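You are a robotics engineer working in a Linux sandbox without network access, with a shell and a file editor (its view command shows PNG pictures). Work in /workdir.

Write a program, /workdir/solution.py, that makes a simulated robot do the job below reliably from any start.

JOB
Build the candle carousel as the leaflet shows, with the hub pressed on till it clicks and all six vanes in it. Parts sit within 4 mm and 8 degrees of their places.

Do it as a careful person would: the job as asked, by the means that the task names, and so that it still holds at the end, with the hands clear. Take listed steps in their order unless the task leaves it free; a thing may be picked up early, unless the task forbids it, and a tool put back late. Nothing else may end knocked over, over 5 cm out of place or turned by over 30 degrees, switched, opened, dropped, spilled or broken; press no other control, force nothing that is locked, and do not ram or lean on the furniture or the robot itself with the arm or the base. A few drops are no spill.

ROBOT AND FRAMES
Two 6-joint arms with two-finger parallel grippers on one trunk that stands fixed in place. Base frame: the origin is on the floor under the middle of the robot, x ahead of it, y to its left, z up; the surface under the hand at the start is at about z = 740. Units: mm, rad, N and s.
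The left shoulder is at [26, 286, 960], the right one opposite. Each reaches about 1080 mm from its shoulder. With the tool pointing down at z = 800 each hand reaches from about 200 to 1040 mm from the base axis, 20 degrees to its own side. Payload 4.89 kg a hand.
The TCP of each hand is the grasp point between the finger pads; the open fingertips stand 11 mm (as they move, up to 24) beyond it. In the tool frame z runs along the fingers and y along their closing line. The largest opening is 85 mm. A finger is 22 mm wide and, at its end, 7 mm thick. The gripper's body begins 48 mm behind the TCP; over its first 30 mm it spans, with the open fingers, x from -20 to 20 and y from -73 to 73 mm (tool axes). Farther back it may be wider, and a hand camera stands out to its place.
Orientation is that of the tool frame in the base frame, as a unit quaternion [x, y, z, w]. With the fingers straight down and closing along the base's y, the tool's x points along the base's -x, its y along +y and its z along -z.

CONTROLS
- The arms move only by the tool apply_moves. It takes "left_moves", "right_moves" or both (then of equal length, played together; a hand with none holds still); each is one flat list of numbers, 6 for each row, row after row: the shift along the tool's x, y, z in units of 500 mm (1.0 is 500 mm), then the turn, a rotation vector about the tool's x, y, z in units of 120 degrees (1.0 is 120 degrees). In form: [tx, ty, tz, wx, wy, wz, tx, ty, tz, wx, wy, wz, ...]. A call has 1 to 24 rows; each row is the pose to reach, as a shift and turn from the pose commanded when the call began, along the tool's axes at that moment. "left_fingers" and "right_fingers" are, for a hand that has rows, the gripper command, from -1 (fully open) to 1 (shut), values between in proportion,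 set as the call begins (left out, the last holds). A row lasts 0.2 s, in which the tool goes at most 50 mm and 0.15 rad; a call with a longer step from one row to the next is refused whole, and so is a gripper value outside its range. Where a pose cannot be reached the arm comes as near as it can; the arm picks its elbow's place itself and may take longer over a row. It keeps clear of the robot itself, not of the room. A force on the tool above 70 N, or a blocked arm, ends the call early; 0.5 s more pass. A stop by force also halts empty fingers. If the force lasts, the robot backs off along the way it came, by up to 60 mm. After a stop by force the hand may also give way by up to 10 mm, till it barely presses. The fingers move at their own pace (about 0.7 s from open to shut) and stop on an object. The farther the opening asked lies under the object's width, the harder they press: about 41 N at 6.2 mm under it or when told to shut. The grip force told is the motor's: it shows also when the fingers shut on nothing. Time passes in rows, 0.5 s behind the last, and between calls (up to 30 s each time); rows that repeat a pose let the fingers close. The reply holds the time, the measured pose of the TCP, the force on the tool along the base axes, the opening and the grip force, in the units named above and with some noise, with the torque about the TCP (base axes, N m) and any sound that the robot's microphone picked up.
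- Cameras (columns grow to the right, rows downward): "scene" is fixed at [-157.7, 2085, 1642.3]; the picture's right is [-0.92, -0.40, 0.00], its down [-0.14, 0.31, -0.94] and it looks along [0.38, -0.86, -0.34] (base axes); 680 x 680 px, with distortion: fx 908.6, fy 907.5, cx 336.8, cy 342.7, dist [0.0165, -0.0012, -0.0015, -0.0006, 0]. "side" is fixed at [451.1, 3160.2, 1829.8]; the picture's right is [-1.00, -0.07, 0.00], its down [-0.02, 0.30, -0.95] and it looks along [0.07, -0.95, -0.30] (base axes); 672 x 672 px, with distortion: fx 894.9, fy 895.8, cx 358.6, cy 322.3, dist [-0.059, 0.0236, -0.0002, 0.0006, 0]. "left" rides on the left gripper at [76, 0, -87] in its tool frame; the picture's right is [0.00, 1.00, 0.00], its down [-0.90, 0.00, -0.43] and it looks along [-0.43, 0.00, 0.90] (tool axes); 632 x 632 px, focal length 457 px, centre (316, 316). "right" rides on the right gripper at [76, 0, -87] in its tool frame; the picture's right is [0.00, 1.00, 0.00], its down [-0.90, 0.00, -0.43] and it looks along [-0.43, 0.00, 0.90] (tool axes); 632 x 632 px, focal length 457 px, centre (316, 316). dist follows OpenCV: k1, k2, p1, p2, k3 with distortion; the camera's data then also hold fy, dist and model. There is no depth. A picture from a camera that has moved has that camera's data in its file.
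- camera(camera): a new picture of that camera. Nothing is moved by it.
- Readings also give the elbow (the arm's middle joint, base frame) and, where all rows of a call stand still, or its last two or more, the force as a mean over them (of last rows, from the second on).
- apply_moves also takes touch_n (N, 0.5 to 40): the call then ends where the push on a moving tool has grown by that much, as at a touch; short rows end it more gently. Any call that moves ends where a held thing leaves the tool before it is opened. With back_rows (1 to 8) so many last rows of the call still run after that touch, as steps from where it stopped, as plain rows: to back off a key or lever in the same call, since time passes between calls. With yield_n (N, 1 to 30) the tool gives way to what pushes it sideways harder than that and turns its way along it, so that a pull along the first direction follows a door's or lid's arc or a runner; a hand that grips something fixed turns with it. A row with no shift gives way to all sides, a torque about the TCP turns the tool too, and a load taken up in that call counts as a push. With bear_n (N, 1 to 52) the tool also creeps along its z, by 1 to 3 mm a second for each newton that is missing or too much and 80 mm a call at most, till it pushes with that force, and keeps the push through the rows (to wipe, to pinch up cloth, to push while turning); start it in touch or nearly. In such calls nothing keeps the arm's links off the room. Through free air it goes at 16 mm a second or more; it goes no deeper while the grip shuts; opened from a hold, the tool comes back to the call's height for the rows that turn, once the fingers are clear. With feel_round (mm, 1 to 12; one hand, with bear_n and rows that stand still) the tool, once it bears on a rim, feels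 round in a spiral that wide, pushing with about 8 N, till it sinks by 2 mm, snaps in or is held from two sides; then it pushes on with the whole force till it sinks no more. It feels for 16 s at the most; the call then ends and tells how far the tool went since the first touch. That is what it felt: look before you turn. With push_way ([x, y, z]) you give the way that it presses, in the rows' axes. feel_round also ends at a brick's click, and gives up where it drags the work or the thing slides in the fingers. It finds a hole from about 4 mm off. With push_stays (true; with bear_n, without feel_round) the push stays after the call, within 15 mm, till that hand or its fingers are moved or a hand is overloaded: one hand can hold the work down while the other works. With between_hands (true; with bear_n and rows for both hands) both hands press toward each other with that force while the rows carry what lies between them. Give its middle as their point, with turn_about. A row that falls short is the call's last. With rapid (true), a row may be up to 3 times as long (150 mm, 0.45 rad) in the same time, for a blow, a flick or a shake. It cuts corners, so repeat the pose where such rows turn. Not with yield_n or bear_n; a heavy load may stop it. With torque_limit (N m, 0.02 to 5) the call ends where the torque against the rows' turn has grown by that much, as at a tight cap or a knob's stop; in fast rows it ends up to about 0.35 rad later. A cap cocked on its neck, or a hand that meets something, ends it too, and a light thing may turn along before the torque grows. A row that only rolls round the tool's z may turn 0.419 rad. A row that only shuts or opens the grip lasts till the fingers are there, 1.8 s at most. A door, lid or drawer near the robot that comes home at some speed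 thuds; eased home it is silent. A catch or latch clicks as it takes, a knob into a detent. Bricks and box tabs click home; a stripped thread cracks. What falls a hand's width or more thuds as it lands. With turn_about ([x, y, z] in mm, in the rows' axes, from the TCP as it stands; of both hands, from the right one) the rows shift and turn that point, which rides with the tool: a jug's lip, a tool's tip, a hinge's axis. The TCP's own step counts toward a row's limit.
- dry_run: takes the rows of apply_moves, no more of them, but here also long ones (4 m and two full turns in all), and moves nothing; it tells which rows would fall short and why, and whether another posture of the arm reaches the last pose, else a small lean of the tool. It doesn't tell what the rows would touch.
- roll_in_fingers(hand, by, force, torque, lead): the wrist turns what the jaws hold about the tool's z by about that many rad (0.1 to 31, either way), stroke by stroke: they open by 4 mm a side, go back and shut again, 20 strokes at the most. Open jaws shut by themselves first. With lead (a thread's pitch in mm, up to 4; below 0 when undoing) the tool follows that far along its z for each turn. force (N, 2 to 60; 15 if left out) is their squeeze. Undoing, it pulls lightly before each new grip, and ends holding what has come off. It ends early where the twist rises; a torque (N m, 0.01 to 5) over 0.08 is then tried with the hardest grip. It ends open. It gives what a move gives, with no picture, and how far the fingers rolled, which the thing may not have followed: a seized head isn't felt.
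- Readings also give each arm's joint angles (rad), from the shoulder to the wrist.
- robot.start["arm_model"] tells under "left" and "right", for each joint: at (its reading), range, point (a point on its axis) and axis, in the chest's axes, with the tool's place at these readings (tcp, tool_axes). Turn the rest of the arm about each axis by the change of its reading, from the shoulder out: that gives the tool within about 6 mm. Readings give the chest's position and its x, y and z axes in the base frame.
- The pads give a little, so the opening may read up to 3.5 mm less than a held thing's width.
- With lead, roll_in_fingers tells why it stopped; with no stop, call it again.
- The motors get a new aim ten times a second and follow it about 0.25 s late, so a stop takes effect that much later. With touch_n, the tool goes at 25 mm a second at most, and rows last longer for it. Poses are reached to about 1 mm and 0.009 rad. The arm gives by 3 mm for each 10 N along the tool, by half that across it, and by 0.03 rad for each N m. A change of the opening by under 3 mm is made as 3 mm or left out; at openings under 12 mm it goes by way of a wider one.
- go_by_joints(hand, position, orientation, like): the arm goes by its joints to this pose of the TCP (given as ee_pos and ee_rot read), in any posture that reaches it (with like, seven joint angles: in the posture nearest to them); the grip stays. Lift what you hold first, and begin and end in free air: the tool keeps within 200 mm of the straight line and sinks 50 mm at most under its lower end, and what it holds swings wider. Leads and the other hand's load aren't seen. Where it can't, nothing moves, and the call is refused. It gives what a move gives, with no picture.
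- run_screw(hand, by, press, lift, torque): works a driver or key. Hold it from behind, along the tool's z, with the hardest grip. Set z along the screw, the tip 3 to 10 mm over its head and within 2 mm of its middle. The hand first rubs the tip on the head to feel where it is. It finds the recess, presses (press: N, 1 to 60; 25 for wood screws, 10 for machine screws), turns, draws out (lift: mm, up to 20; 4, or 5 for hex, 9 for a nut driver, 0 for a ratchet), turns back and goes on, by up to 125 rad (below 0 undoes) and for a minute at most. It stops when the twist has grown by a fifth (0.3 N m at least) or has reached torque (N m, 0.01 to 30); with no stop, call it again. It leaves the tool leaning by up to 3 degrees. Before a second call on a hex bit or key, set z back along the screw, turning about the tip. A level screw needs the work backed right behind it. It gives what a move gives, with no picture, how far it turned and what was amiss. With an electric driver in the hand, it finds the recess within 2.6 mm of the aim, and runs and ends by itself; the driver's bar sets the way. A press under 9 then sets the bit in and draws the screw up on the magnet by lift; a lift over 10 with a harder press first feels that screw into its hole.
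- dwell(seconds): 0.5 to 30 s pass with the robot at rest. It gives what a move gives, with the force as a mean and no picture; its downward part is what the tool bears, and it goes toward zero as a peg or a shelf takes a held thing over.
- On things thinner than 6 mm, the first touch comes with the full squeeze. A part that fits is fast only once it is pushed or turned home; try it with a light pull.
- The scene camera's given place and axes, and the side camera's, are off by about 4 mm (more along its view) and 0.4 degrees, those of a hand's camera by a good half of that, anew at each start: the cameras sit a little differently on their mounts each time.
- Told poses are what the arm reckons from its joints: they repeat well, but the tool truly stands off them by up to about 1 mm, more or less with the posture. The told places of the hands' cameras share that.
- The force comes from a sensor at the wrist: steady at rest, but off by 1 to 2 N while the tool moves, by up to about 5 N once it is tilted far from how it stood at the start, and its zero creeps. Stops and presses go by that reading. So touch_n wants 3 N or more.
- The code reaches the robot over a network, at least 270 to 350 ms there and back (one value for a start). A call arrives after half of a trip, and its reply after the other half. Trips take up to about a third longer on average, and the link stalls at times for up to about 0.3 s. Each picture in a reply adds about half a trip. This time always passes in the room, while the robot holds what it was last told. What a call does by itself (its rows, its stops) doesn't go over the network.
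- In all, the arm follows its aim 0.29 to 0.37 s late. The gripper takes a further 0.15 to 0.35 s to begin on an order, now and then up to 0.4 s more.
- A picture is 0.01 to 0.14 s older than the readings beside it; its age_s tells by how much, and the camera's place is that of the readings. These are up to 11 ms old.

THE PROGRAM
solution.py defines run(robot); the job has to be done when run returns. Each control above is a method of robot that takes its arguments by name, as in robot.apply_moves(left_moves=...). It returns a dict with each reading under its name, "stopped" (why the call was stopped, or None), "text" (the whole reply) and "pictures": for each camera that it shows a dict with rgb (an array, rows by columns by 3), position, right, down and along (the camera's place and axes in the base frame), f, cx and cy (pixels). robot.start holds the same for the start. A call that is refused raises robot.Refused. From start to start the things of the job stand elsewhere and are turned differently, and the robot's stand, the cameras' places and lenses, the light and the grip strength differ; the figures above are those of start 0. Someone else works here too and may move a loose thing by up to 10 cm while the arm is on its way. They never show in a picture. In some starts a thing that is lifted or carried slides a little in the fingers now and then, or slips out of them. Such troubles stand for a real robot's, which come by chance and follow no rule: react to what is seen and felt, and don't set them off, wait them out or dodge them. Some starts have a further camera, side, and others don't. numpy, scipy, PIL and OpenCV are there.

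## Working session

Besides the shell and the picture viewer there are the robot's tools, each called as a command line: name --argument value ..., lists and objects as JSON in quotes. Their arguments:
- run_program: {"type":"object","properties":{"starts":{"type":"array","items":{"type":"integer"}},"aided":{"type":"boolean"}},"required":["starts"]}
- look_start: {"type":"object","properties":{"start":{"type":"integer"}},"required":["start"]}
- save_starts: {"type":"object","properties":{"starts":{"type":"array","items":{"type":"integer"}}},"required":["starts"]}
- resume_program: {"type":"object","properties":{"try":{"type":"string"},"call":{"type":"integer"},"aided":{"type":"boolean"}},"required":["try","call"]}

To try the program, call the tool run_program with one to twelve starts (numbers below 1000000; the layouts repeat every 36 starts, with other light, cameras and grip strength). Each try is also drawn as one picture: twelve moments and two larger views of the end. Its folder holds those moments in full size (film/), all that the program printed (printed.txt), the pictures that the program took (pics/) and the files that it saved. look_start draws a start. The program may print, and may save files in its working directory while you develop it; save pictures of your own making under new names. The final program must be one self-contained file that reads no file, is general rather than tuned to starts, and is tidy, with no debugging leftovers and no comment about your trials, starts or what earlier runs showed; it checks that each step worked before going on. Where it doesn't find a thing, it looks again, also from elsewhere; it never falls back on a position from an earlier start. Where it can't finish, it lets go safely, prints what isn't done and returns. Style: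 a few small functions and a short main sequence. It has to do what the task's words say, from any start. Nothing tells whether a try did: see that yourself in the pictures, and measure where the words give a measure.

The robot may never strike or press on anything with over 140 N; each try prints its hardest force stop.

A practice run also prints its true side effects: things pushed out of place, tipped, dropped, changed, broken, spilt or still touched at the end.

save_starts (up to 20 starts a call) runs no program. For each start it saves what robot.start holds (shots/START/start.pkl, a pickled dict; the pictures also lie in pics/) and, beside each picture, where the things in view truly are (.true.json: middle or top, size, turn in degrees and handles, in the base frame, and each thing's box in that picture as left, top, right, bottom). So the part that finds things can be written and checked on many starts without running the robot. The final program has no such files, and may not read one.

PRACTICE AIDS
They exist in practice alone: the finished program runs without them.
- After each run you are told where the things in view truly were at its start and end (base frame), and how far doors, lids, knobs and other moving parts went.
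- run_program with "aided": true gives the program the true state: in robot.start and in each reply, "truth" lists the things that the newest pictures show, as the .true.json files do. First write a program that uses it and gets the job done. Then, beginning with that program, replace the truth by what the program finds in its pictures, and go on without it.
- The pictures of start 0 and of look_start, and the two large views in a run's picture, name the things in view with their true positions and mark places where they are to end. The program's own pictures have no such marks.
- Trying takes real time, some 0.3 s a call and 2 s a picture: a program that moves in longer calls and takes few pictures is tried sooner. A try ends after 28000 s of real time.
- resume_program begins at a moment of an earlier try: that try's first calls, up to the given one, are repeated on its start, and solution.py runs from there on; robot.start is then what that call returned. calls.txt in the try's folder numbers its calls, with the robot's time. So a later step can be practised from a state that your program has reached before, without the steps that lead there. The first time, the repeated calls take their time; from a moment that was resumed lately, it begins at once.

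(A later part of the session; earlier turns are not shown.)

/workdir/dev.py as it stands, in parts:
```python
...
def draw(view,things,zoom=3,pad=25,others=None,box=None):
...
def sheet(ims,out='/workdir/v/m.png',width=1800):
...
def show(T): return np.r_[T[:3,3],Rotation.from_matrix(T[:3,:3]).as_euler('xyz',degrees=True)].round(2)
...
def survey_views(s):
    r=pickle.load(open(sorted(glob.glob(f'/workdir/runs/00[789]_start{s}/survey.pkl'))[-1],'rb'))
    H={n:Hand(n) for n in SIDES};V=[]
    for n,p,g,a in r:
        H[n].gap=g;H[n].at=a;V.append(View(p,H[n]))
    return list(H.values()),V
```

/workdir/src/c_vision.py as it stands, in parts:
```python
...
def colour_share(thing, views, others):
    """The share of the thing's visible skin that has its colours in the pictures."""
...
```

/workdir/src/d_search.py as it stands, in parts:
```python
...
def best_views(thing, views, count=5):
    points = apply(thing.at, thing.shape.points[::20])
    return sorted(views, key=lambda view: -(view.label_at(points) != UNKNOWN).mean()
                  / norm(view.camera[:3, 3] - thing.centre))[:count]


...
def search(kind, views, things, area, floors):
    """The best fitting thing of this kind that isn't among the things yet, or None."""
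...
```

run_program --starts '[24,25,26,27,28,29,30,31,32,33,34,35]'

```text
start 24: the program ran to its end; ended at 23 s after 18 calls; force stops 0; side effects: none; picture: runs/009_start24/film.png
truly, at the start (base frame, mm): carousel base middle [694.0, 60.0, 762.0], turned -97.0 degrees; carousel turntable middle [547.0, -282.0, 827.0], turned -155.0 degrees; wooden tree middle [426.0, -83.0, 772.0], turned 4.0 degrees; wooden tree middle [540.0, 32.0, 772.0], turned -12.0 degrees; wooden snowman middle [732.0, -398.0, 772.0], turned 175.0 degrees; turned post middle [736.0, -109.0, 819.0], turned -81.0 degrees; red candle middle [680.0, -118.0, 780.0], turned -81.0 degrees; turned post middle [744.0, -164.0, 819.0], turned -81.0 degrees; red candle middle [689.0, -172.0, 780.0], turned -81.0 degrees; turned post middle [753.0, -218.0, 819.0], turned -81.0 degrees; red candle middle [698.0, -227.0, 780.0], turned -81.0 degrees; turned post middle [762.0, -272.0, 819.0], turned -81.0 degrees; red candle middle [707.0, -281.0, 780.0], turned -81.0 degrees; cross yoke middle [685.0, 330.0, 746.0], turned -44.0 degrees; fan vane middle [519.0, 495.0, 765.0], turned 0.0 degrees; fan vane middle [553.0, 582.0, 751.0], turned -179.0 degrees
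truly, at the end (base frame, mm): carousel base middle [694.0, 60.0, 762.0], turned -97.0 degrees; carousel turntable middle [547.0, -282.0, 827.0], turned -155.0 degrees; wooden tree middle [426.0, -83.0, 772.0], turned 4.0 degrees; wooden tree middle [540.0, 32.0, 772.0], turned -12.0 degrees; wooden snowman middle [732.0, -398.0, 772.0], turned 175.0 degrees; turned post middle [736.0, -109.0, 819.0], turned -81.0 degrees; red candle middle [680.0, -118.0, 780.0], turned -81.0 degrees; turned post middle [744.0, -164.0, 819.0], turned -81.0 degrees; red candle middle [689.0, -172.0, 780.0], turned -81.0 degrees; turned post middle [753.0, -218.0, 819.0], turned -81.0 degrees; red candle middle [698.0, -227.0, 780.0], turned -81.0 degrees; turned post middle [762.0, -272.0, 819.0], turned -81.0 degrees; red candle middle [707.0, -281.0, 780.0], turned -81.0 degrees; cross yoke middle [685.0, 330.0, 746.0], turned -44.0 degrees; fan vane middle [519.0, 495.0, 765.0], turned 0.0 degrees; fan vane middle [553.0, 582.0, 751.0], turned -179.0 degrees
real 92

start 25: the program ran to its end; ended at 22 s after 18 calls; force stops 0; side effects: none; picture: runs/009_start25/film.png
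truly, at the start (base frame, mm): carousel base middle [633.0, -84.0, 762.0], turned 112.0 degrees; carousel turntable middle [561.0, -313.0, 820.0], turned 30.0 degrees; wooden tree middle [788.0, -311.0, 772.0], turned 141.0 degrees; wooden tree middle [614.0, -525.0, 772.0], turned 9.0 degrees; wooden snowman middle [486.0, -453.0, 772.0], turned 102.0 degrees; turned post middle [728.0, -261.0, 819.0], turned -91.0 degrees; red candle middle [672.0, -260.0, 780.0], turned -91.0 degrees; turned post middle [727.0, -316.0, 819.0], turned -91.0 degrees; red candle middle [671.0, -315.0, 780.0], turned -91.0 degrees; turned post middle [726.0, -371.0, 819.0], turned -91.0 degrees; red candle middle [670.0, -370.0, 780.0], turned -91.0 degrees; turned post middle [725.0, -426.0, 819.0], turned -91.0 degrees; red candle middle [669.0, -425.0, 780.0], turned -91.0 degrees; cross yoke middle [711.0, 268.0, 746.0], turned 179.0 degrees; fan vane middle [498.0, 325.0, 765.0], turned 8.0 degrees; fan vane middle [569.0, 457.0, 751.0], turned 49.0 degrees
truly, at the end (base frame, mm): carousel base middle [633.0, -84.0, 762.0], turned 112.0 degrees; carousel turntable middle [561.0, -313.0, 820.0], turned 30.0 degrees; wooden tree middle [788.0, -311.0, 772.0], turned 141.0 degrees; wooden tree middle [614.0, -525.0, 772.0], turned 9.0 degrees; wooden snowman middle [486.0, -453.0, 772.0], turned 102.0 degrees; turned post middle [728.0, -261.0, 819.0], turned -91.0 degrees; red candle middle [672.0, -260.0, 780.0], turned -91.0 degrees; turned post middle [727.0, -316.0, 819.0], turned -91.0 degrees; red candle middle [671.0, -315.0, 780.0], turned -91.0 degrees; turned post middle [726.0, -371.0, 819.0], turned -91.0 degrees; red candle middle [670.0, -370.0, 780.0],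 turned -91.0 degrees; turned post middle [725.0, -426.0, 819.0], turned -91.0 degrees; red candle middle [669.0, -425.0, 780.0], turned -91.0 degrees; cross yoke middle [711.0, 268.0, 746.0], turned 179.0 degrees; fan vane middle [498.0, 325.0, 765.0], turned 8.0 degrees; fan vane middle [569.0, 457.0, 751.0], turned 49.0 degrees
real 82

start 26: the program ran to its end; ended at 25 s after 18 calls; force stops 0; side effects: none; picture: runs/009_start26/film.png
truly, at the start (base frame, mm): carousel base middle [772.0, 12.0, 762.0], turned -83.0 degrees; carousel turntable middle [569.0, 22.0, 827.0], turned 97.0 degrees; wooden tree middle [527.0, -105.0, 772.0], turned -47.0 degrees; wooden tree middle [662.0, -267.0, 772.0], turned -30.0 degrees; wooden snowman middle [544.0, -282.0, 772.0], turned 171.0 degrees; turned post middle [831.0, -181.0, 819.0], turned -82.0 degrees; red candle middle [775.0, -189.0, 780.0], turned -82.0 degrees; turned post middle [838.0, -236.0, 819.0], turned -82.0 degrees; red candle middle [782.0, -243.0, 780.0], turned -82.0 degrees; turned post middle [845.0, -290.0, 819.0], turned -82.0 degrees; red candle middle [790.0, -298.0, 780.0], turned -82.0 degrees; turned post middle [852.0, -345.0, 819.0], turned -82.0 degrees; red candle middle [797.0, -352.0, 780.0], turned -82.0 degrees; cross yoke middle [819.0, 274.0, 746.0], turned -57.0 degrees; fan vane middle [658.0, 540.0, 751.0], turned -133.0 degrees; fan vane middle [628.0, 453.0, 765.0], turned 10.0 degrees
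truly, at the end (base frame, mm): carousel base middle [772.0, 12.0, 762.0], turned -83.0 degrees; carousel turntable middle [569.0, 22.0, 827.0], turned 97.0 degrees; wooden tree middle [527.0, -105.0, 772.0], turned -47.0 degrees; wooden tree middle [662.0, -267.0, 772.0], turned -30.0 degrees; wooden snowman middle [544.0, -282.0, 772.0], turned 171.0 degrees; turned post middle [831.0, -181.0, 819.0], turned -82.0 degrees; red candle middle [775.0, -189.0, 780.0], turned -82.0 degrees; turned post middle [838.0, -236.0, 819.0], turned -82.0 degrees; red candle middle [782.0, -243.0, 780.0], turned -82.0 degrees; turned post middle [845.0, -290.0, 819.0], turned -82.0 degrees; red candle middle [790.0, -298.0, 780.0], turned -82.0 degrees; turned post middle [852.0, -345.0, 819.0], turned -82.0 degrees; red candle middle [797.0, -352.0, 780.0], turned -82.0 degrees; cross yoke middle [819.0, 274.0, 746.0], turned -57.0 degrees; fan vane middle [658.0, 540.0, 751.0], turned -133.0 degrees; fan vane middle [628.0, 453.0, 765.0], turned 10.0 degrees
real 80

start 27: the program ran to its end; ended at 23 s after 18 calls; force stops 0; side effects: none; picture: runs/009_start27/film.png
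truly, at the start (base frame, mm): carousel base middle [655.0, -16.0, 762.0], turned -92.0 degrees; carousel turntable middle [539.0, -155.0, 820.0], turned 92.0 degrees; wooden tree middle [753.0, -152.0, 772.0], turned 87.0 degrees; wooden tree middle [890.0, -214.0, 772.0], turned -140.0 degrees; wooden snowman middle [491.0, -444.0, 772.0], turned -62.0 degrees; turned post middle [708.0, -228.0, 819.0], turned -95.0 degrees; red candle middle [653.0, -223.0, 780.0], turned -95.0 degrees; turned post middle [704.0, -283.0, 819.0], turned -95.0 degrees; red candle middle [648.0, -278.0, 780.0], turned -95.0 degrees; turned post middle [699.0, -337.0, 819.0], turned -95.0 degrees; red candle middle [643.0, -333.0, 780.0], turned -95.0 degrees; turned post middle [694.0, -392.0, 819.0], turned -95.0 degrees; red candle middle [639.0, -387.0, 780.0], turned -95.0 degrees; cross yoke middle [686.0, 236.0, 746.0], turned -48.0 degrees; fan vane middle [700.0, 508.0, 751.0], turned 21.0 degrees; fan vane middle [532.0, 346.0, 765.0], turned 0.0 degrees
truly, at the end (base frame, mm): carousel base middle [655.0, -16.0, 762.0], turned -92.0 degrees; carousel turntable middle [539.0, -155.0, 820.0], turned 92.0 degrees; wooden tree middle [753.0, -152.0, 772.0], turned 87.0 degrees; wooden tree middle [890.0, -214.0, 772.0], turned -140.0 degrees; wooden snowman middle [491.0, -444.0, 772.0], turned -62.0 degrees; turned post middle [708.0, -228.0, 819.0], turned -95.0 degrees; red candle middle [653.0, -223.0, 780.0], turned -95.0 degrees; turned post middle [704.0, -283.0, 819.0], turned -95.0 degrees; red candle middle [648.0, -278.0, 780.0], turned -95.0 degrees; turned post middle [699.0, -337.0, 819.0], turned -95.0 degrees; red candle middle [643.0, -333.0, 780.0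], turned -95.0 degrees; turned post middle [694.0, -392.0, 819.0], turned -95.0 degrees; red candle middle [639.0, -387.0, 780.0], turned -95.0 degrees; cross yoke middle [686.0, 236.0, 746.0], turned -48.0 degrees; fan vane middle [700.0, 508.0, 751.0], turned 21.0 degrees; fan vane middle [532.0, 346.0, 765.0], turned 0.0 degrees
real 84

start 28: the program ran to its end; ended at 24 s after 18 calls; force stops 0; side effects: none; picture: runs/009_start28/film.png
truly, at the start (base frame, mm): carousel base middle [772.0, 37.0, 762.0], turned -97.0 degrees; carousel turntable middle [530.0, 10.0, 827.0], turned -169.0 degrees; wooden tree middle [590.0, -401.0, 772.0], turned 98.0 degrees; wooden tree middle [496.0, -273.0, 772.0], turned 107.0 degrees; wooden snowman middle [882.0, -236.0, 772.0], turned 29.0 degrees; turned post middle [740.0, -152.0, 819.0], turned -103.0 degrees; red candle middle [686.0, -140.0, 780.0], turned -103.0 degrees; turned post middle [728.0, -206.0, 819.0], turned -103.0 degrees; red candle middle [674.0, -193.0, 780.0], turned -103.0 degrees; turned post middle [716.0, -259.0, 819.0], turned -103.0 degrees; red candle middle [662.0, -247.0, 780.0], turned -103.0 degrees; turned post middle [704.0, -313.0, 819.0], turned -103.0 degrees; red candle middle [650.0, -301.0, 780.0], turned -103.0 degrees; cross yoke middle [748.0, 323.0, 746.0], turned -45.0 degrees; fan vane middle [739.0, 536.0, 751.0], turned 54.0 degrees; fan vane middle [605.0, 454.0, 765.0], turned 1.0 degrees
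truly, at the end (base frame, mm): carousel base middle [772.0, 37.0, 762.0], turned -97.0 degrees; carousel turntable middle [530.0, 10.0, 827.0], turned -169.0 degrees; wooden tree middle [590.0, -401.0, 772.0], turned 98.0 degrees; wooden tree middle [496.0, -273.0, 772.0], turned 107.0 degrees; wooden snowman middle [882.0, -236.0, 772.0], turned 29.0 degrees; turned post middle [740.0, -152.0, 819.0], turned -103.0 degrees; red candle middle [686.0, -140.0, 780.0], turned -103.0 degrees; turned post middle [728.0, -206.0, 819.0], turned -103.0 degrees; red candle middle [674.0, -193.0, 780.0], turned -103.0 degrees; turned post middle [716.0, -259.0, 819.0], turned -103.0 degrees; red candle middle [662.0, -247.0, 780.0], turned -103.0 degrees; turned post middle [704.0, -313.0, 819.0], turned -103.0 degrees; red candle middle [650.0, -301.0, 780.0], turned -103.0 degrees; cross yoke middle [748.0, 323.0, 746.0], turned -45.0 degrees; fan vane middle [739.0, 536.0, 751.0], turned 54.0 degrees; fan vane middle [605.0, 454.0, 765.0], turned 1.0 degrees
real 95

start 29: the program ran to its end; ended at 23 s after 18 calls; force stops 0; side effects: none; picture: runs/009_start29/film.png
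truly, at the start (base frame, mm): carousel base middle [758.0, -72.0, 762.0], turned 177.0 degrees; carousel turntable middle [527.0, -308.0, 835.0], turned -87.0 degrees; wooden tree middle [585.0, -133.0, 772.0], turned -154.0 degrees; wooden tree middle [766.0, -517.0, 772.0], turned 20.0 degrees; wooden snowman middle [601.0, -420.0, 772.0], turned 3.0 degrees; turned post middle [800.0, -260.0, 819.0], turned -114.0 degrees; red candle middle [748.0, -237.0, 780.0], turned -114.0 degrees; turned post middle [778.0, -310.0, 819.0], turned -114.0 degrees; red candle middle [726.0, -288.0, 780.0], turned -114.0 degrees; turned post middle [756.0, -360.0, 819.0], turned -114.0 degrees; red candle middle [704.0, -338.0, 780.0], turned -114.0 degrees; turned post middle [733.0, -411.0, 819.0], turned -114.0 degrees; red candle middle [682.0, -388.0, 780.0], turned -114.0 degrees; cross yoke middle [743.0, 194.0, 746.0], turned -55.0 degrees; fan vane middle [610.0, 314.0, 765.0], turned -6.0 degrees; fan vane middle [552.0, 450.0, 751.0], turned 147.0 degrees
truly, at the end (base frame, mm): carousel base middle [758.0, -72.0, 762.0], turned 177.0 degrees; carousel turntable middle [527.0, -308.0, 835.0], turned -87.0 degrees; wooden tree middle [585.0, -133.0, 772.0], turned -154.0 degrees; wooden tree middle [766.0, -517.0, 772.0], turned 20.0 degrees; wooden snowman middle [601.0, -420.0, 772.0], turned 3.0 degrees; turned post middle [800.0, -260.0, 819.0], turned -114.0 degrees; red candle middle [748.0, -237.0, 780.0], turned -114.0 degrees; turned post middle [778.0, -310.0, 819.0], turned -114.0 degrees; red candle middle [726.0, -288.0, 780.0], turned -114.0 degrees; turned post middle [756.0, -360.0, 819.0], turned -114.0 degrees; red candle middle [704.0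, -338.0, 780.0], turned -114.0 degrees; turned post middle [733.0, -411.0, 819.0], turned -114.0 degrees; red candle middle [682.0, -388.0, 780.0], turned -114.0 degrees; cross yoke middle [743.0, 194.0, 746.0], turned -55.0 degrees; fan vane middle [610.0, 314.0, 765.0], turned -6.0 degrees; fan vane middle [552.0, 450.0, 751.0], turned 147.0 degrees
real 96

start 30: the program ran to its end; ended at 23 s after 18 calls; force stops 0; side effects: none; picture: runs/009_start30/film.png
truly, at the start (base frame, mm): carousel base middle [778.0, -67.0, 762.0], turned -90.0 degrees; carousel turntable middle [601.0, -263.0, 820.0], turned 50.0 degrees; wooden tree middle [718.0, -468.0, 772.0], turned 111.0 degrees; wooden tree middle [741.0, -402.0, 772.0], turned -62.0 degrees; wooden snowman middle [979.0, -391.0, 772.0], turned -31.0 degrees; turned post middle [871.0, -252.0, 819.0], turned -85.0 degrees; red candle middle [815.0, -256.0, 780.0], turned -85.0 degrees; turned post middle [876.0, -306.0, 819.0], turned -85.0 degrees; red candle middle [820.0, -311.0, 780.0], turned -85.0 degrees; turned post middle [881.0, -361.0, 819.0], turned -85.0 degrees; red candle middle [825.0, -366.0, 780.0], turned -85.0 degrees; turned post middle [885.0, -416.0, 819.0], turned -85.0 degrees; red candle middle [830.0, -421.0, 780.0], turned -85.0 degrees; cross yoke middle [845.0, 180.0, 746.0], turned -45.0 degrees; fan vane middle [663.0, 381.0, 764.0], turned 130.0 degrees; fan vane middle [798.0, 411.0, 751.0], turned 125.0 degrees
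truly, at the end (base frame, mm): carousel base middle [778.0, -67.0, 762.0], turned -90.0 degrees; carousel turntable middle [601.0, -263.0, 820.0], turned 50.0 degrees; wooden tree middle [718.0, -468.0, 772.0], turned 111.0 degrees; wooden tree middle [741.0, -402.0, 772.0], turned -62.0 degrees; wooden snowman middle [979.0, -391.0, 772.0], turned -31.0 degrees; turned post middle [871.0, -252.0, 819.0], turned -85.0 degrees; red candle middle [815.0, -256.0, 780.0], turned -85.0 degrees; turned post middle [876.0, -306.0, 819.0], turned -85.0 degrees; red candle middle [820.0, -311.0, 780.0], turned -85.0 degrees; turned post middle [881.0, -361.0, 819.0], turned -85.0 degrees; red candle middle [825.0, -366.0, 780.0], turned -85.0 degrees; turned post middle [885.0, -416.0, 819.0], turned -85.0 degrees; red candle middle [830.0, -421.0, 780.0], turned -85.0 degrees; cross yoke middle [845.0, 180.0, 746.0], turned -45.0 degrees; fan vane middle [663.0, 381.0, 764.0], turned 130.0 degrees; fan vane middle [798.0, 411.0, 751.0], turned 125.0 degrees
real 75

start 31: the program ran to its end; ended at 24 s after 18 calls; force stops 0; side effects: none; picture: runs/009_start31/film.png
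truly, at the start (base frame, mm): carousel base middle [728.0, -48.0, 762.0], turned 9.0 degrees; carousel turntable middle [505.0, -143.0, 827.0], turned 167.0 degrees; wooden tree middle [665.0, -275.0, 772.0], turned -63.0 degrees; wooden tree middle [618.0, -404.0, 772.0], turned -82.0 degrees; wooden snowman middle [799.0, -470.0, 772.0], turned 150.0 degrees; turned post middle [800.0, -216.0, 819.0], turned -94.0 degrees; red candle middle [744.0, -212.0, 780.0], turned -94.0 degrees; turned post middle [796.0, -271.0, 819.0], turned -94.0 degrees; red candle middle [741.0, -267.0, 780.0], turned -94.0 degrees; turned post middle [793.0, -325.0, 819.0], turned -94.0 degrees; red candle middle [737.0, -322.0, 780.0], turned -94.0 degrees; turned post middle [789.0, -380.0, 819.0], turned -94.0 degrees; red candle middle [733.0, -377.0, 780.0], turned -94.0 degrees; cross yoke middle [750.0, 210.0, 746.0], turned -35.0 degrees; fan vane middle [509.0, 491.0, 751.0], turned 102.0 degrees; fan vane middle [557.0, 346.0, 765.0], turned -1.0 degrees
truly, at the end (base frame, mm): carousel base middle [728.0, -48.0, 762.0], turned 9.0 degrees; carousel turntable middle [505.0, -143.0, 827.0], turned 167.0 degrees; wooden tree middle [665.0, -275.0, 772.0], turned -63.0 degrees; wooden tree middle [618.0, -404.0, 772.0], turned -82.0 degrees; wooden snowman middle [799.0, -470.0, 772.0], turned 150.0 degrees; turned post middle [800.0, -216.0, 819.0], turned -94.0 degrees; red candle middle [744.0, -212.0, 780.0], turned -94.0 degrees; turned post middle [796.0, -271.0, 819.0], turned -94.0 degrees; red candle middle [741.0, -267.0, 780.0], turned -94.0 degrees; turned post middle [793.0, -325.0, 819.0], turned -94.0 degrees; red candle middle [737.0, -322.0, 780.0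], turned -94.0 degrees; turned post middle [789.0, -380.0, 819.0], turned -94.0 degrees; red candle middle [733.0, -377.0, 780.0], turned -94.0 degrees; cross yoke middle [750.0, 210.0, 746.0], turned -35.0 degrees; fan vane middle [509.0, 491.0, 751.0], turned 102.0 degrees; fan vane middle [557.0, 346.0, 765.0], turned -1.0 degrees
real 85

start 32: the program ran to its end; ended at 22 s after 18 calls; force stops 0; side effects: none; picture: runs/009_start32/film.png
truly, at the start (base frame, mm): carousel base middle [700.0, -8.0, 762.0], turned -180.0 degrees; carousel turntable middle [488.0, 17.0, 827.0], turned 63.0 degrees; wooden tree middle [581.0, -317.0, 772.0], turned -118.0 degrees; wooden tree middle [677.0, -426.0, 772.0], turned -130.0 degrees; wooden snowman middle [474.0, -315.0, 772.0], turned 48.0 degrees; turned post middle [735.0, -172.0, 819.0], turned -90.0 degrees; red candle middle [679.0, -172.0, 780.0], turned -90.0 degrees; turned post middle [735.0, -227.0, 819.0], turned -90.0 degrees; red candle middle [679.0, -227.0, 780.0], turned -90.0 degrees; turned post middle [735.0, -282.0, 819.0], turned -90.0 degrees; red candle middle [679.0, -282.0, 780.0], turned -90.0 degrees; turned post middle [735.0, -337.0, 819.0], turned -90.0 degrees; red candle middle [679.0, -337.0, 780.0], turned -90.0 degrees; cross yoke middle [692.0, 230.0, 746.0], turned -86.0 degrees; fan vane middle [650.0, 583.0, 751.0], turned 61.0 degrees; fan vane middle [532.0, 539.0, 751.0], turned 13.0 degrees
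truly, at the end (base frame, mm): carousel base middle [700.0, -8.0, 762.0], turned -180.0 degrees; carousel turntable middle [488.0, 17.0, 827.0], turned 63.0 degrees; wooden tree middle [581.0, -317.0, 772.0], turned -118.0 degrees; wooden tree middle [677.0, -426.0, 772.0], turned -130.0 degrees; wooden snowman middle [474.0, -315.0, 772.0], turned 48.0 degrees; turned post middle [735.0, -172.0, 819.0], turned -90.0 degrees; red candle middle [679.0, -172.0, 780.0], turned -90.0 degrees; turned post middle [735.0, -227.0, 819.0], turned -90.0 degrees; red candle middle [679.0, -227.0, 780.0], turned -90.0 degrees; turned post middle [735.0, -282.0, 819.0], turned -90.0 degrees; red candle middle [679.0, -282.0, 780.0], turned -90.0 degrees; turned post middle [735.0, -337.0, 819.0], turned -90.0 degrees; red candle middle [679.0, -337.0, 780.0], turned -90.0 degrees; cross yoke middle [692.0, 230.0, 746.0], turned -86.0 degrees; fan vane middle [650.0, 583.0, 751.0], turned 61.0 degrees; fan vane middle [532.0, 539.0, 751.0], turned 13.0 degrees
real 72

start 33: the program ran to its end; ended at 23 s after 18 calls; force stops 0; side effects: none; picture: runs/009_start33/film.png
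truly, at the start (base frame, mm): carousel base middle [706.0, -146.0, 762.0], turned -96.0 degrees; carousel turntable middle [572.0, -336.0, 835.0], turned -92.0 degrees; wooden tree middle [869.0, -322.0, 772.0], turned 148.0 degrees; wooden tree middle [569.0, -511.0, 772.0], turned 113.0 degrees; wooden snowman middle [506.0, -201.0, 772.0], turned 152.0 degrees; turned post middle [775.0, -345.0, 819.0], turned -99.0 degrees; red candle middle [720.0, -336.0, 780.0], turned -99.0 degrees; turned post middle [766.0, -400.0, 819.0], turned -99.0 degrees; red candle middle [711.0, -391.0, 780.0], turned -99.0 degrees; turned post middle [758.0, -454.0, 819.0], turned -99.0 degrees; red candle middle [702.0, -445.0, 780.0], turned -99.0 degrees; turned post middle [749.0, -508.0, 819.0], turned -99.0 degrees; red candle middle [694.0, -499.0, 780.0], turned -99.0 degrees; cross yoke middle [769.0, 115.0, 746.0], turned -70.0 degrees; fan vane middle [576.0, 296.0, 765.0], turned 0.0 degrees; fan vane middle [470.0, 289.0, 751.0], turned -105.0 degrees
truly, at the end (base frame, mm): carousel base middle [706.0, -146.0, 762.0], turned -96.0 degrees; carousel turntable middle [572.0, -336.0, 835.0], turned -92.0 degrees; wooden tree middle [869.0, -322.0, 772.0], turned 148.0 degrees; wooden tree middle [569.0, -511.0, 772.0], turned 113.0 degrees; wooden snowman middle [506.0, -201.0, 772.0], turned 152.0 degrees; turned post middle [775.0, -345.0, 819.0], turned -99.0 degrees; red candle middle [720.0, -336.0, 780.0], turned -99.0 degrees; turned post middle [766.0, -400.0, 819.0], turned -99.0 degrees; red candle middle [711.0, -391.0, 780.0], turned -99.0 degrees; turned post middle [758.0, -454.0, 819.0], turned -99.0 degrees; red candle middle [702.0, -445.0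, 780.0], turned -99.0 degrees; turned post middle [749.0, -508.0, 819.0], turned -99.0 degrees; red candle middle [694.0, -499.0, 780.0], turned -99.0 degrees; cross yoke middle [769.0, 115.0, 746.0], turned -70.0 degrees; fan vane middle [576.0, 296.0, 765.0], turned 0.0 degrees; fan vane middle [470.0, 289.0, 751.0], turned -105.0 degrees
real 69

start 34: the program ran to its end; ended at 24 s after 18 calls; force stops 0; side effects: none; picture: runs/009_start34/film.png
truly, at the start (base frame, mm): carousel base middle [772.0, -61.0, 762.0], turned -88.0 degrees; carousel turntable middle [544.0, -402.0, 820.0], turned -80.0 degrees; wooden tree middle [627.0, -555.0, 772.0], turned 147.0 degrees; wooden tree middle [698.0, -255.0, 772.0], turned -8.0 degrees; wooden snowman middle [673.0, -495.0, 772.0], turned -151.0 degrees; turned post middle [836.0, -255.0, 819.0], turned -93.0 degrees; red candle middle [780.0, -252.0, 780.0], turned -93.0 degrees; turned post middle [834.0, -310.0, 819.0], turned -93.0 degrees; red candle middle [778.0, -307.0, 780.0], turned -93.0 degrees; turned post middle [831.0, -364.0, 819.0], turned -93.0 degrees; red candle middle [775.0, -362.0, 780.0], turned -93.0 degrees; turned post middle [828.0, -419.0, 819.0], turned -93.0 degrees; red candle middle [772.0, -417.0, 780.0], turned -93.0 degrees; cross yoke middle [816.0, 193.0, 746.0], turned 108.0 degrees; fan vane middle [619.0, 345.0, 765.0], turned 0.0 degrees; fan vane middle [619.0, 299.0, 765.0], turned 0.0 degrees
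truly, at the end (base frame, mm): carousel base middle [772.0, -61.0, 762.0], turned -88.0 degrees; carousel turntable middle [544.0, -402.0, 820.0], turned -80.0 degrees; wooden tree middle [627.0, -555.0, 772.0], turned 147.0 degrees; wooden tree middle [698.0, -255.0, 772.0], turned -8.0 degrees; wooden snowman middle [673.0, -495.0, 772.0], turned -151.0 degrees; turned post middle [836.0, -255.0, 819.0], turned -93.0 degrees; red candle middle [780.0, -252.0, 780.0], turned -93.0 degrees; turned post middle [834.0, -310.0, 819.0], turned -93.0 degrees; red candle middle [778.0, -307.0, 780.0], turned -93.0 degrees; turned post middle [831.0, -364.0, 819.0], turned -93.0 degrees; red candle middle [775.0, -362.0, 780.0], turned -93.0 degrees; turned post middle [828.0, -419.0, 819.0], turned -93.0 degrees; red candle middle [772.0, -417.0, 780.0], turned -93.0 degrees; cross yoke middle [816.0, 193.0, 746.0], turned 108.0 degrees; fan vane middle [619.0, 345.0, 765.0], turned 0.0 degrees; fan vane middle [619.0, 299.0, 765.0], turned 0.0 degrees
real 85

start 35: the program ran to its end; ended at 23 s after 18 calls; force stops 0; side effects: none; picture: runs/009_start35/film.png
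truly, at the start (base frame, mm): carousel base middle [700.0, 85.0, 762.0], turned -88.0 degrees; carousel turntable middle [620.0, -141.0, 820.0], turned 38.0 degrees; wooden tree middle [557.0, -321.0, 772.0], turned 32.0 degrees; wooden tree middle [661.0, -288.0, 772.0], turned -172.0 degrees; wooden snowman middle [969.0, -252.0, 772.0], turned 85.0 degrees; turned post middle [776.0, -131.0, 819.0], turned -90.0 degrees; red candle middle [720.0, -131.0, 780.0], turned -90.0 degrees; turned post middle [776.0, -186.0, 819.0], turned -90.0 degrees; red candle middle [720.0, -186.0, 780.0], turned -90.0 degrees; turned post middle [776.0, -241.0, 819.0], turned -90.0 degrees; red candle middle [720.0, -241.0, 780.0], turned -90.0 degrees; turned post middle [776.0, -296.0, 819.0], turned -90.0 degrees; red candle middle [720.0, -296.0, 780.0], turned -90.0 degrees; cross yoke middle [784.0, 344.0, 746.0], turned -58.0 degrees; fan vane middle [600.0, 622.0, 751.0], turned 8.0 degrees; fan vane middle [581.0, 431.0, 765.0], turned -4.0 degrees
truly, at the end (base frame, mm): carousel base middle [700.0, 85.0, 762.0], turned -88.0 degrees; carousel turntable middle [620.0, -141.0, 820.0], turned 38.0 degrees; wooden tree middle [557.0, -321.0, 772.0], turned 32.0 degrees; wooden tree middle [661.0, -288.0, 772.0], turned -172.0 degrees; wooden snowman middle [969.0, -252.0, 772.0], turned 85.0 degrees; turned post middle [776.0, -131.0, 819.0], turned -90.0 degrees; red candle middle [720.0, -131.0, 780.0], turned -90.0 degrees; turned post middle [776.0, -186.0, 819.0], turned -90.0 degrees; red candle middle [720.0, -186.0, 780.0], turned -90.0 degrees; turned post middle [776.0, -241.0, 819.0], turned -90.0 degrees; red candle middle [720.0, -241.0, 780.0],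 turned -90.0 degrees; turned post middle [776.0, -296.0, 819.0], turned -90.0 degrees; red candle middle [720.0, -296.0, 780.0], turned -90.0 degrees; cross yoke middle [784.0, 344.0, 746.0], turned -58.0 degrees; fan vane middle [600.0, 622.0, 751.0], turned 8.0 degrees; fan vane middle [581.0, 431.0, 765.0], turned -4.0 degrees
real 91
```

```bash
cd /workdir && cat > t_leaf.py <<'E'
from dev import *
import sys
ims=[]
for s in map(int,sys.argv[1:]):
    H,V=survey_views(s)
    t=search('leaflet',V,[],WHOLE_TABLE,(0,))
    vs=best_views(t,V)
    print(s,show(t.at),round(t.match,2),'edges',round(fit(t,vs,[],(5,5,.2,.2,.2,3)),2),'colour',round(colour_share(t,vs,[]),2))
    ims+=[draw(v,[t],.7,box=(0,0,632,632)) for v in vs[:4]]
sheet(ims)
E
python3 t_leaf.py 0 13 20
```

```text
0 [ 266.37 -511.12  740.     -0.01    0.     -0.12] 0.2 edges 0.39 colour 0.25
13 [830.58 -63.18 740.11   0.06   0.04  17.83] 0.04 edges 0.1 colour 0.56
20 [ 286.52 -499.42  740.02   -0.      0.      0.28] 0.27 edges 0.41 colour 0.6
```

View /workdir/v/m.png

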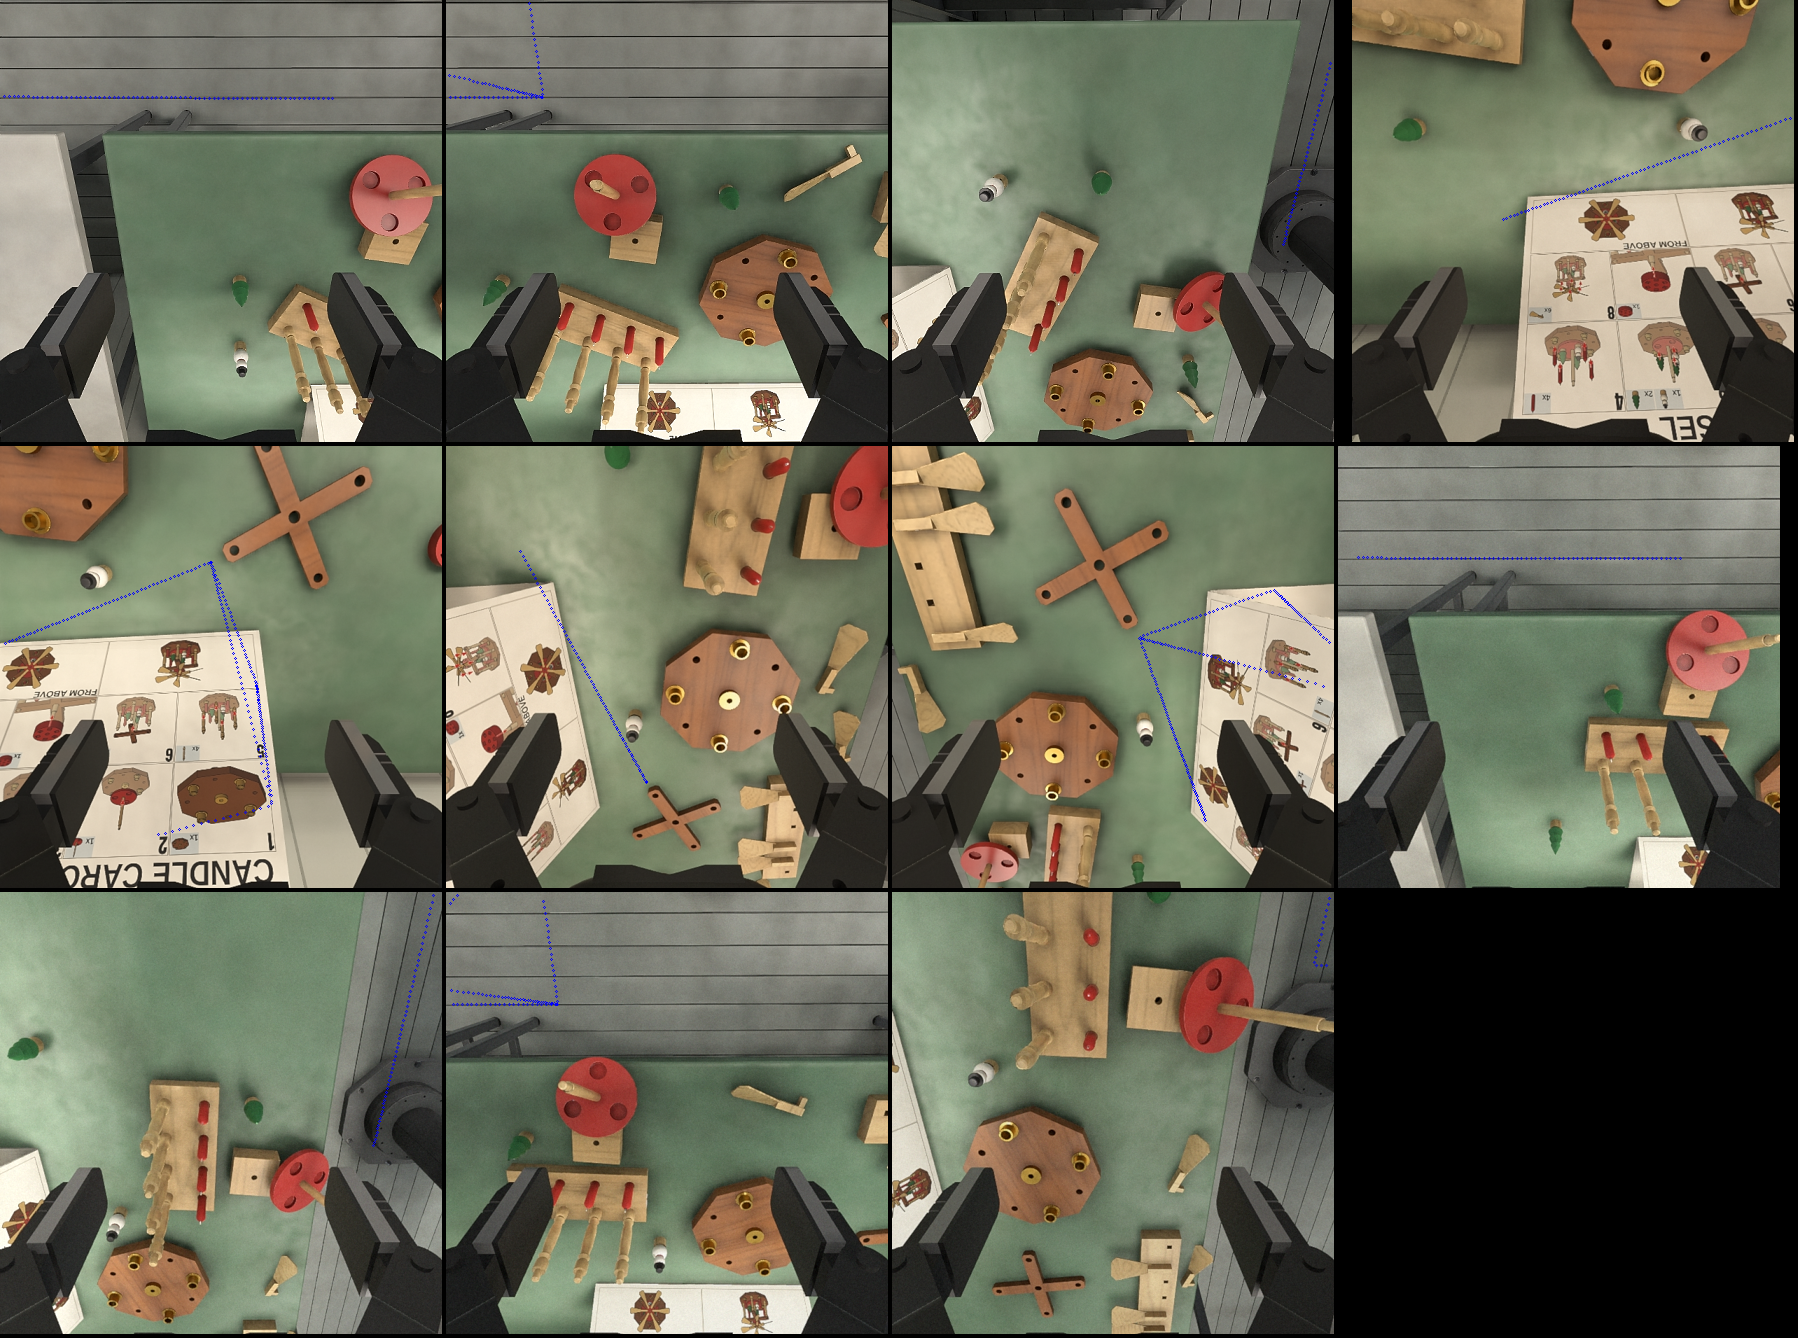

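```bash
cd /workdir && cat > t_lab.py <<'E'
from dev import *
import sys
PAL=np.uint8([[90,140,90],[0,80,0],[255,0,0],[230,200,120],[130,70,30],[255,200,0],[255,255,255],[0,0,0],[0,0,255]])
ims=[]
for s in map(int,sys.argv[1:]):
    H,V=survey_views(s)
    for i in (6,9):
        ims+=[cv2.resize(V[i].rgb,None,fx=.35,fy=.35,interpolation=cv2.INTER_AREA),cv2.resize(PAL[V[i].labels],None,fx=.35,fy=.35,interpolation=cv2.INTER_AREA)]
sheet(ims,width=1810)
E
python3 t_lab.py 0 13 20 5 6 7 25 30
```

```text
(no output)
```

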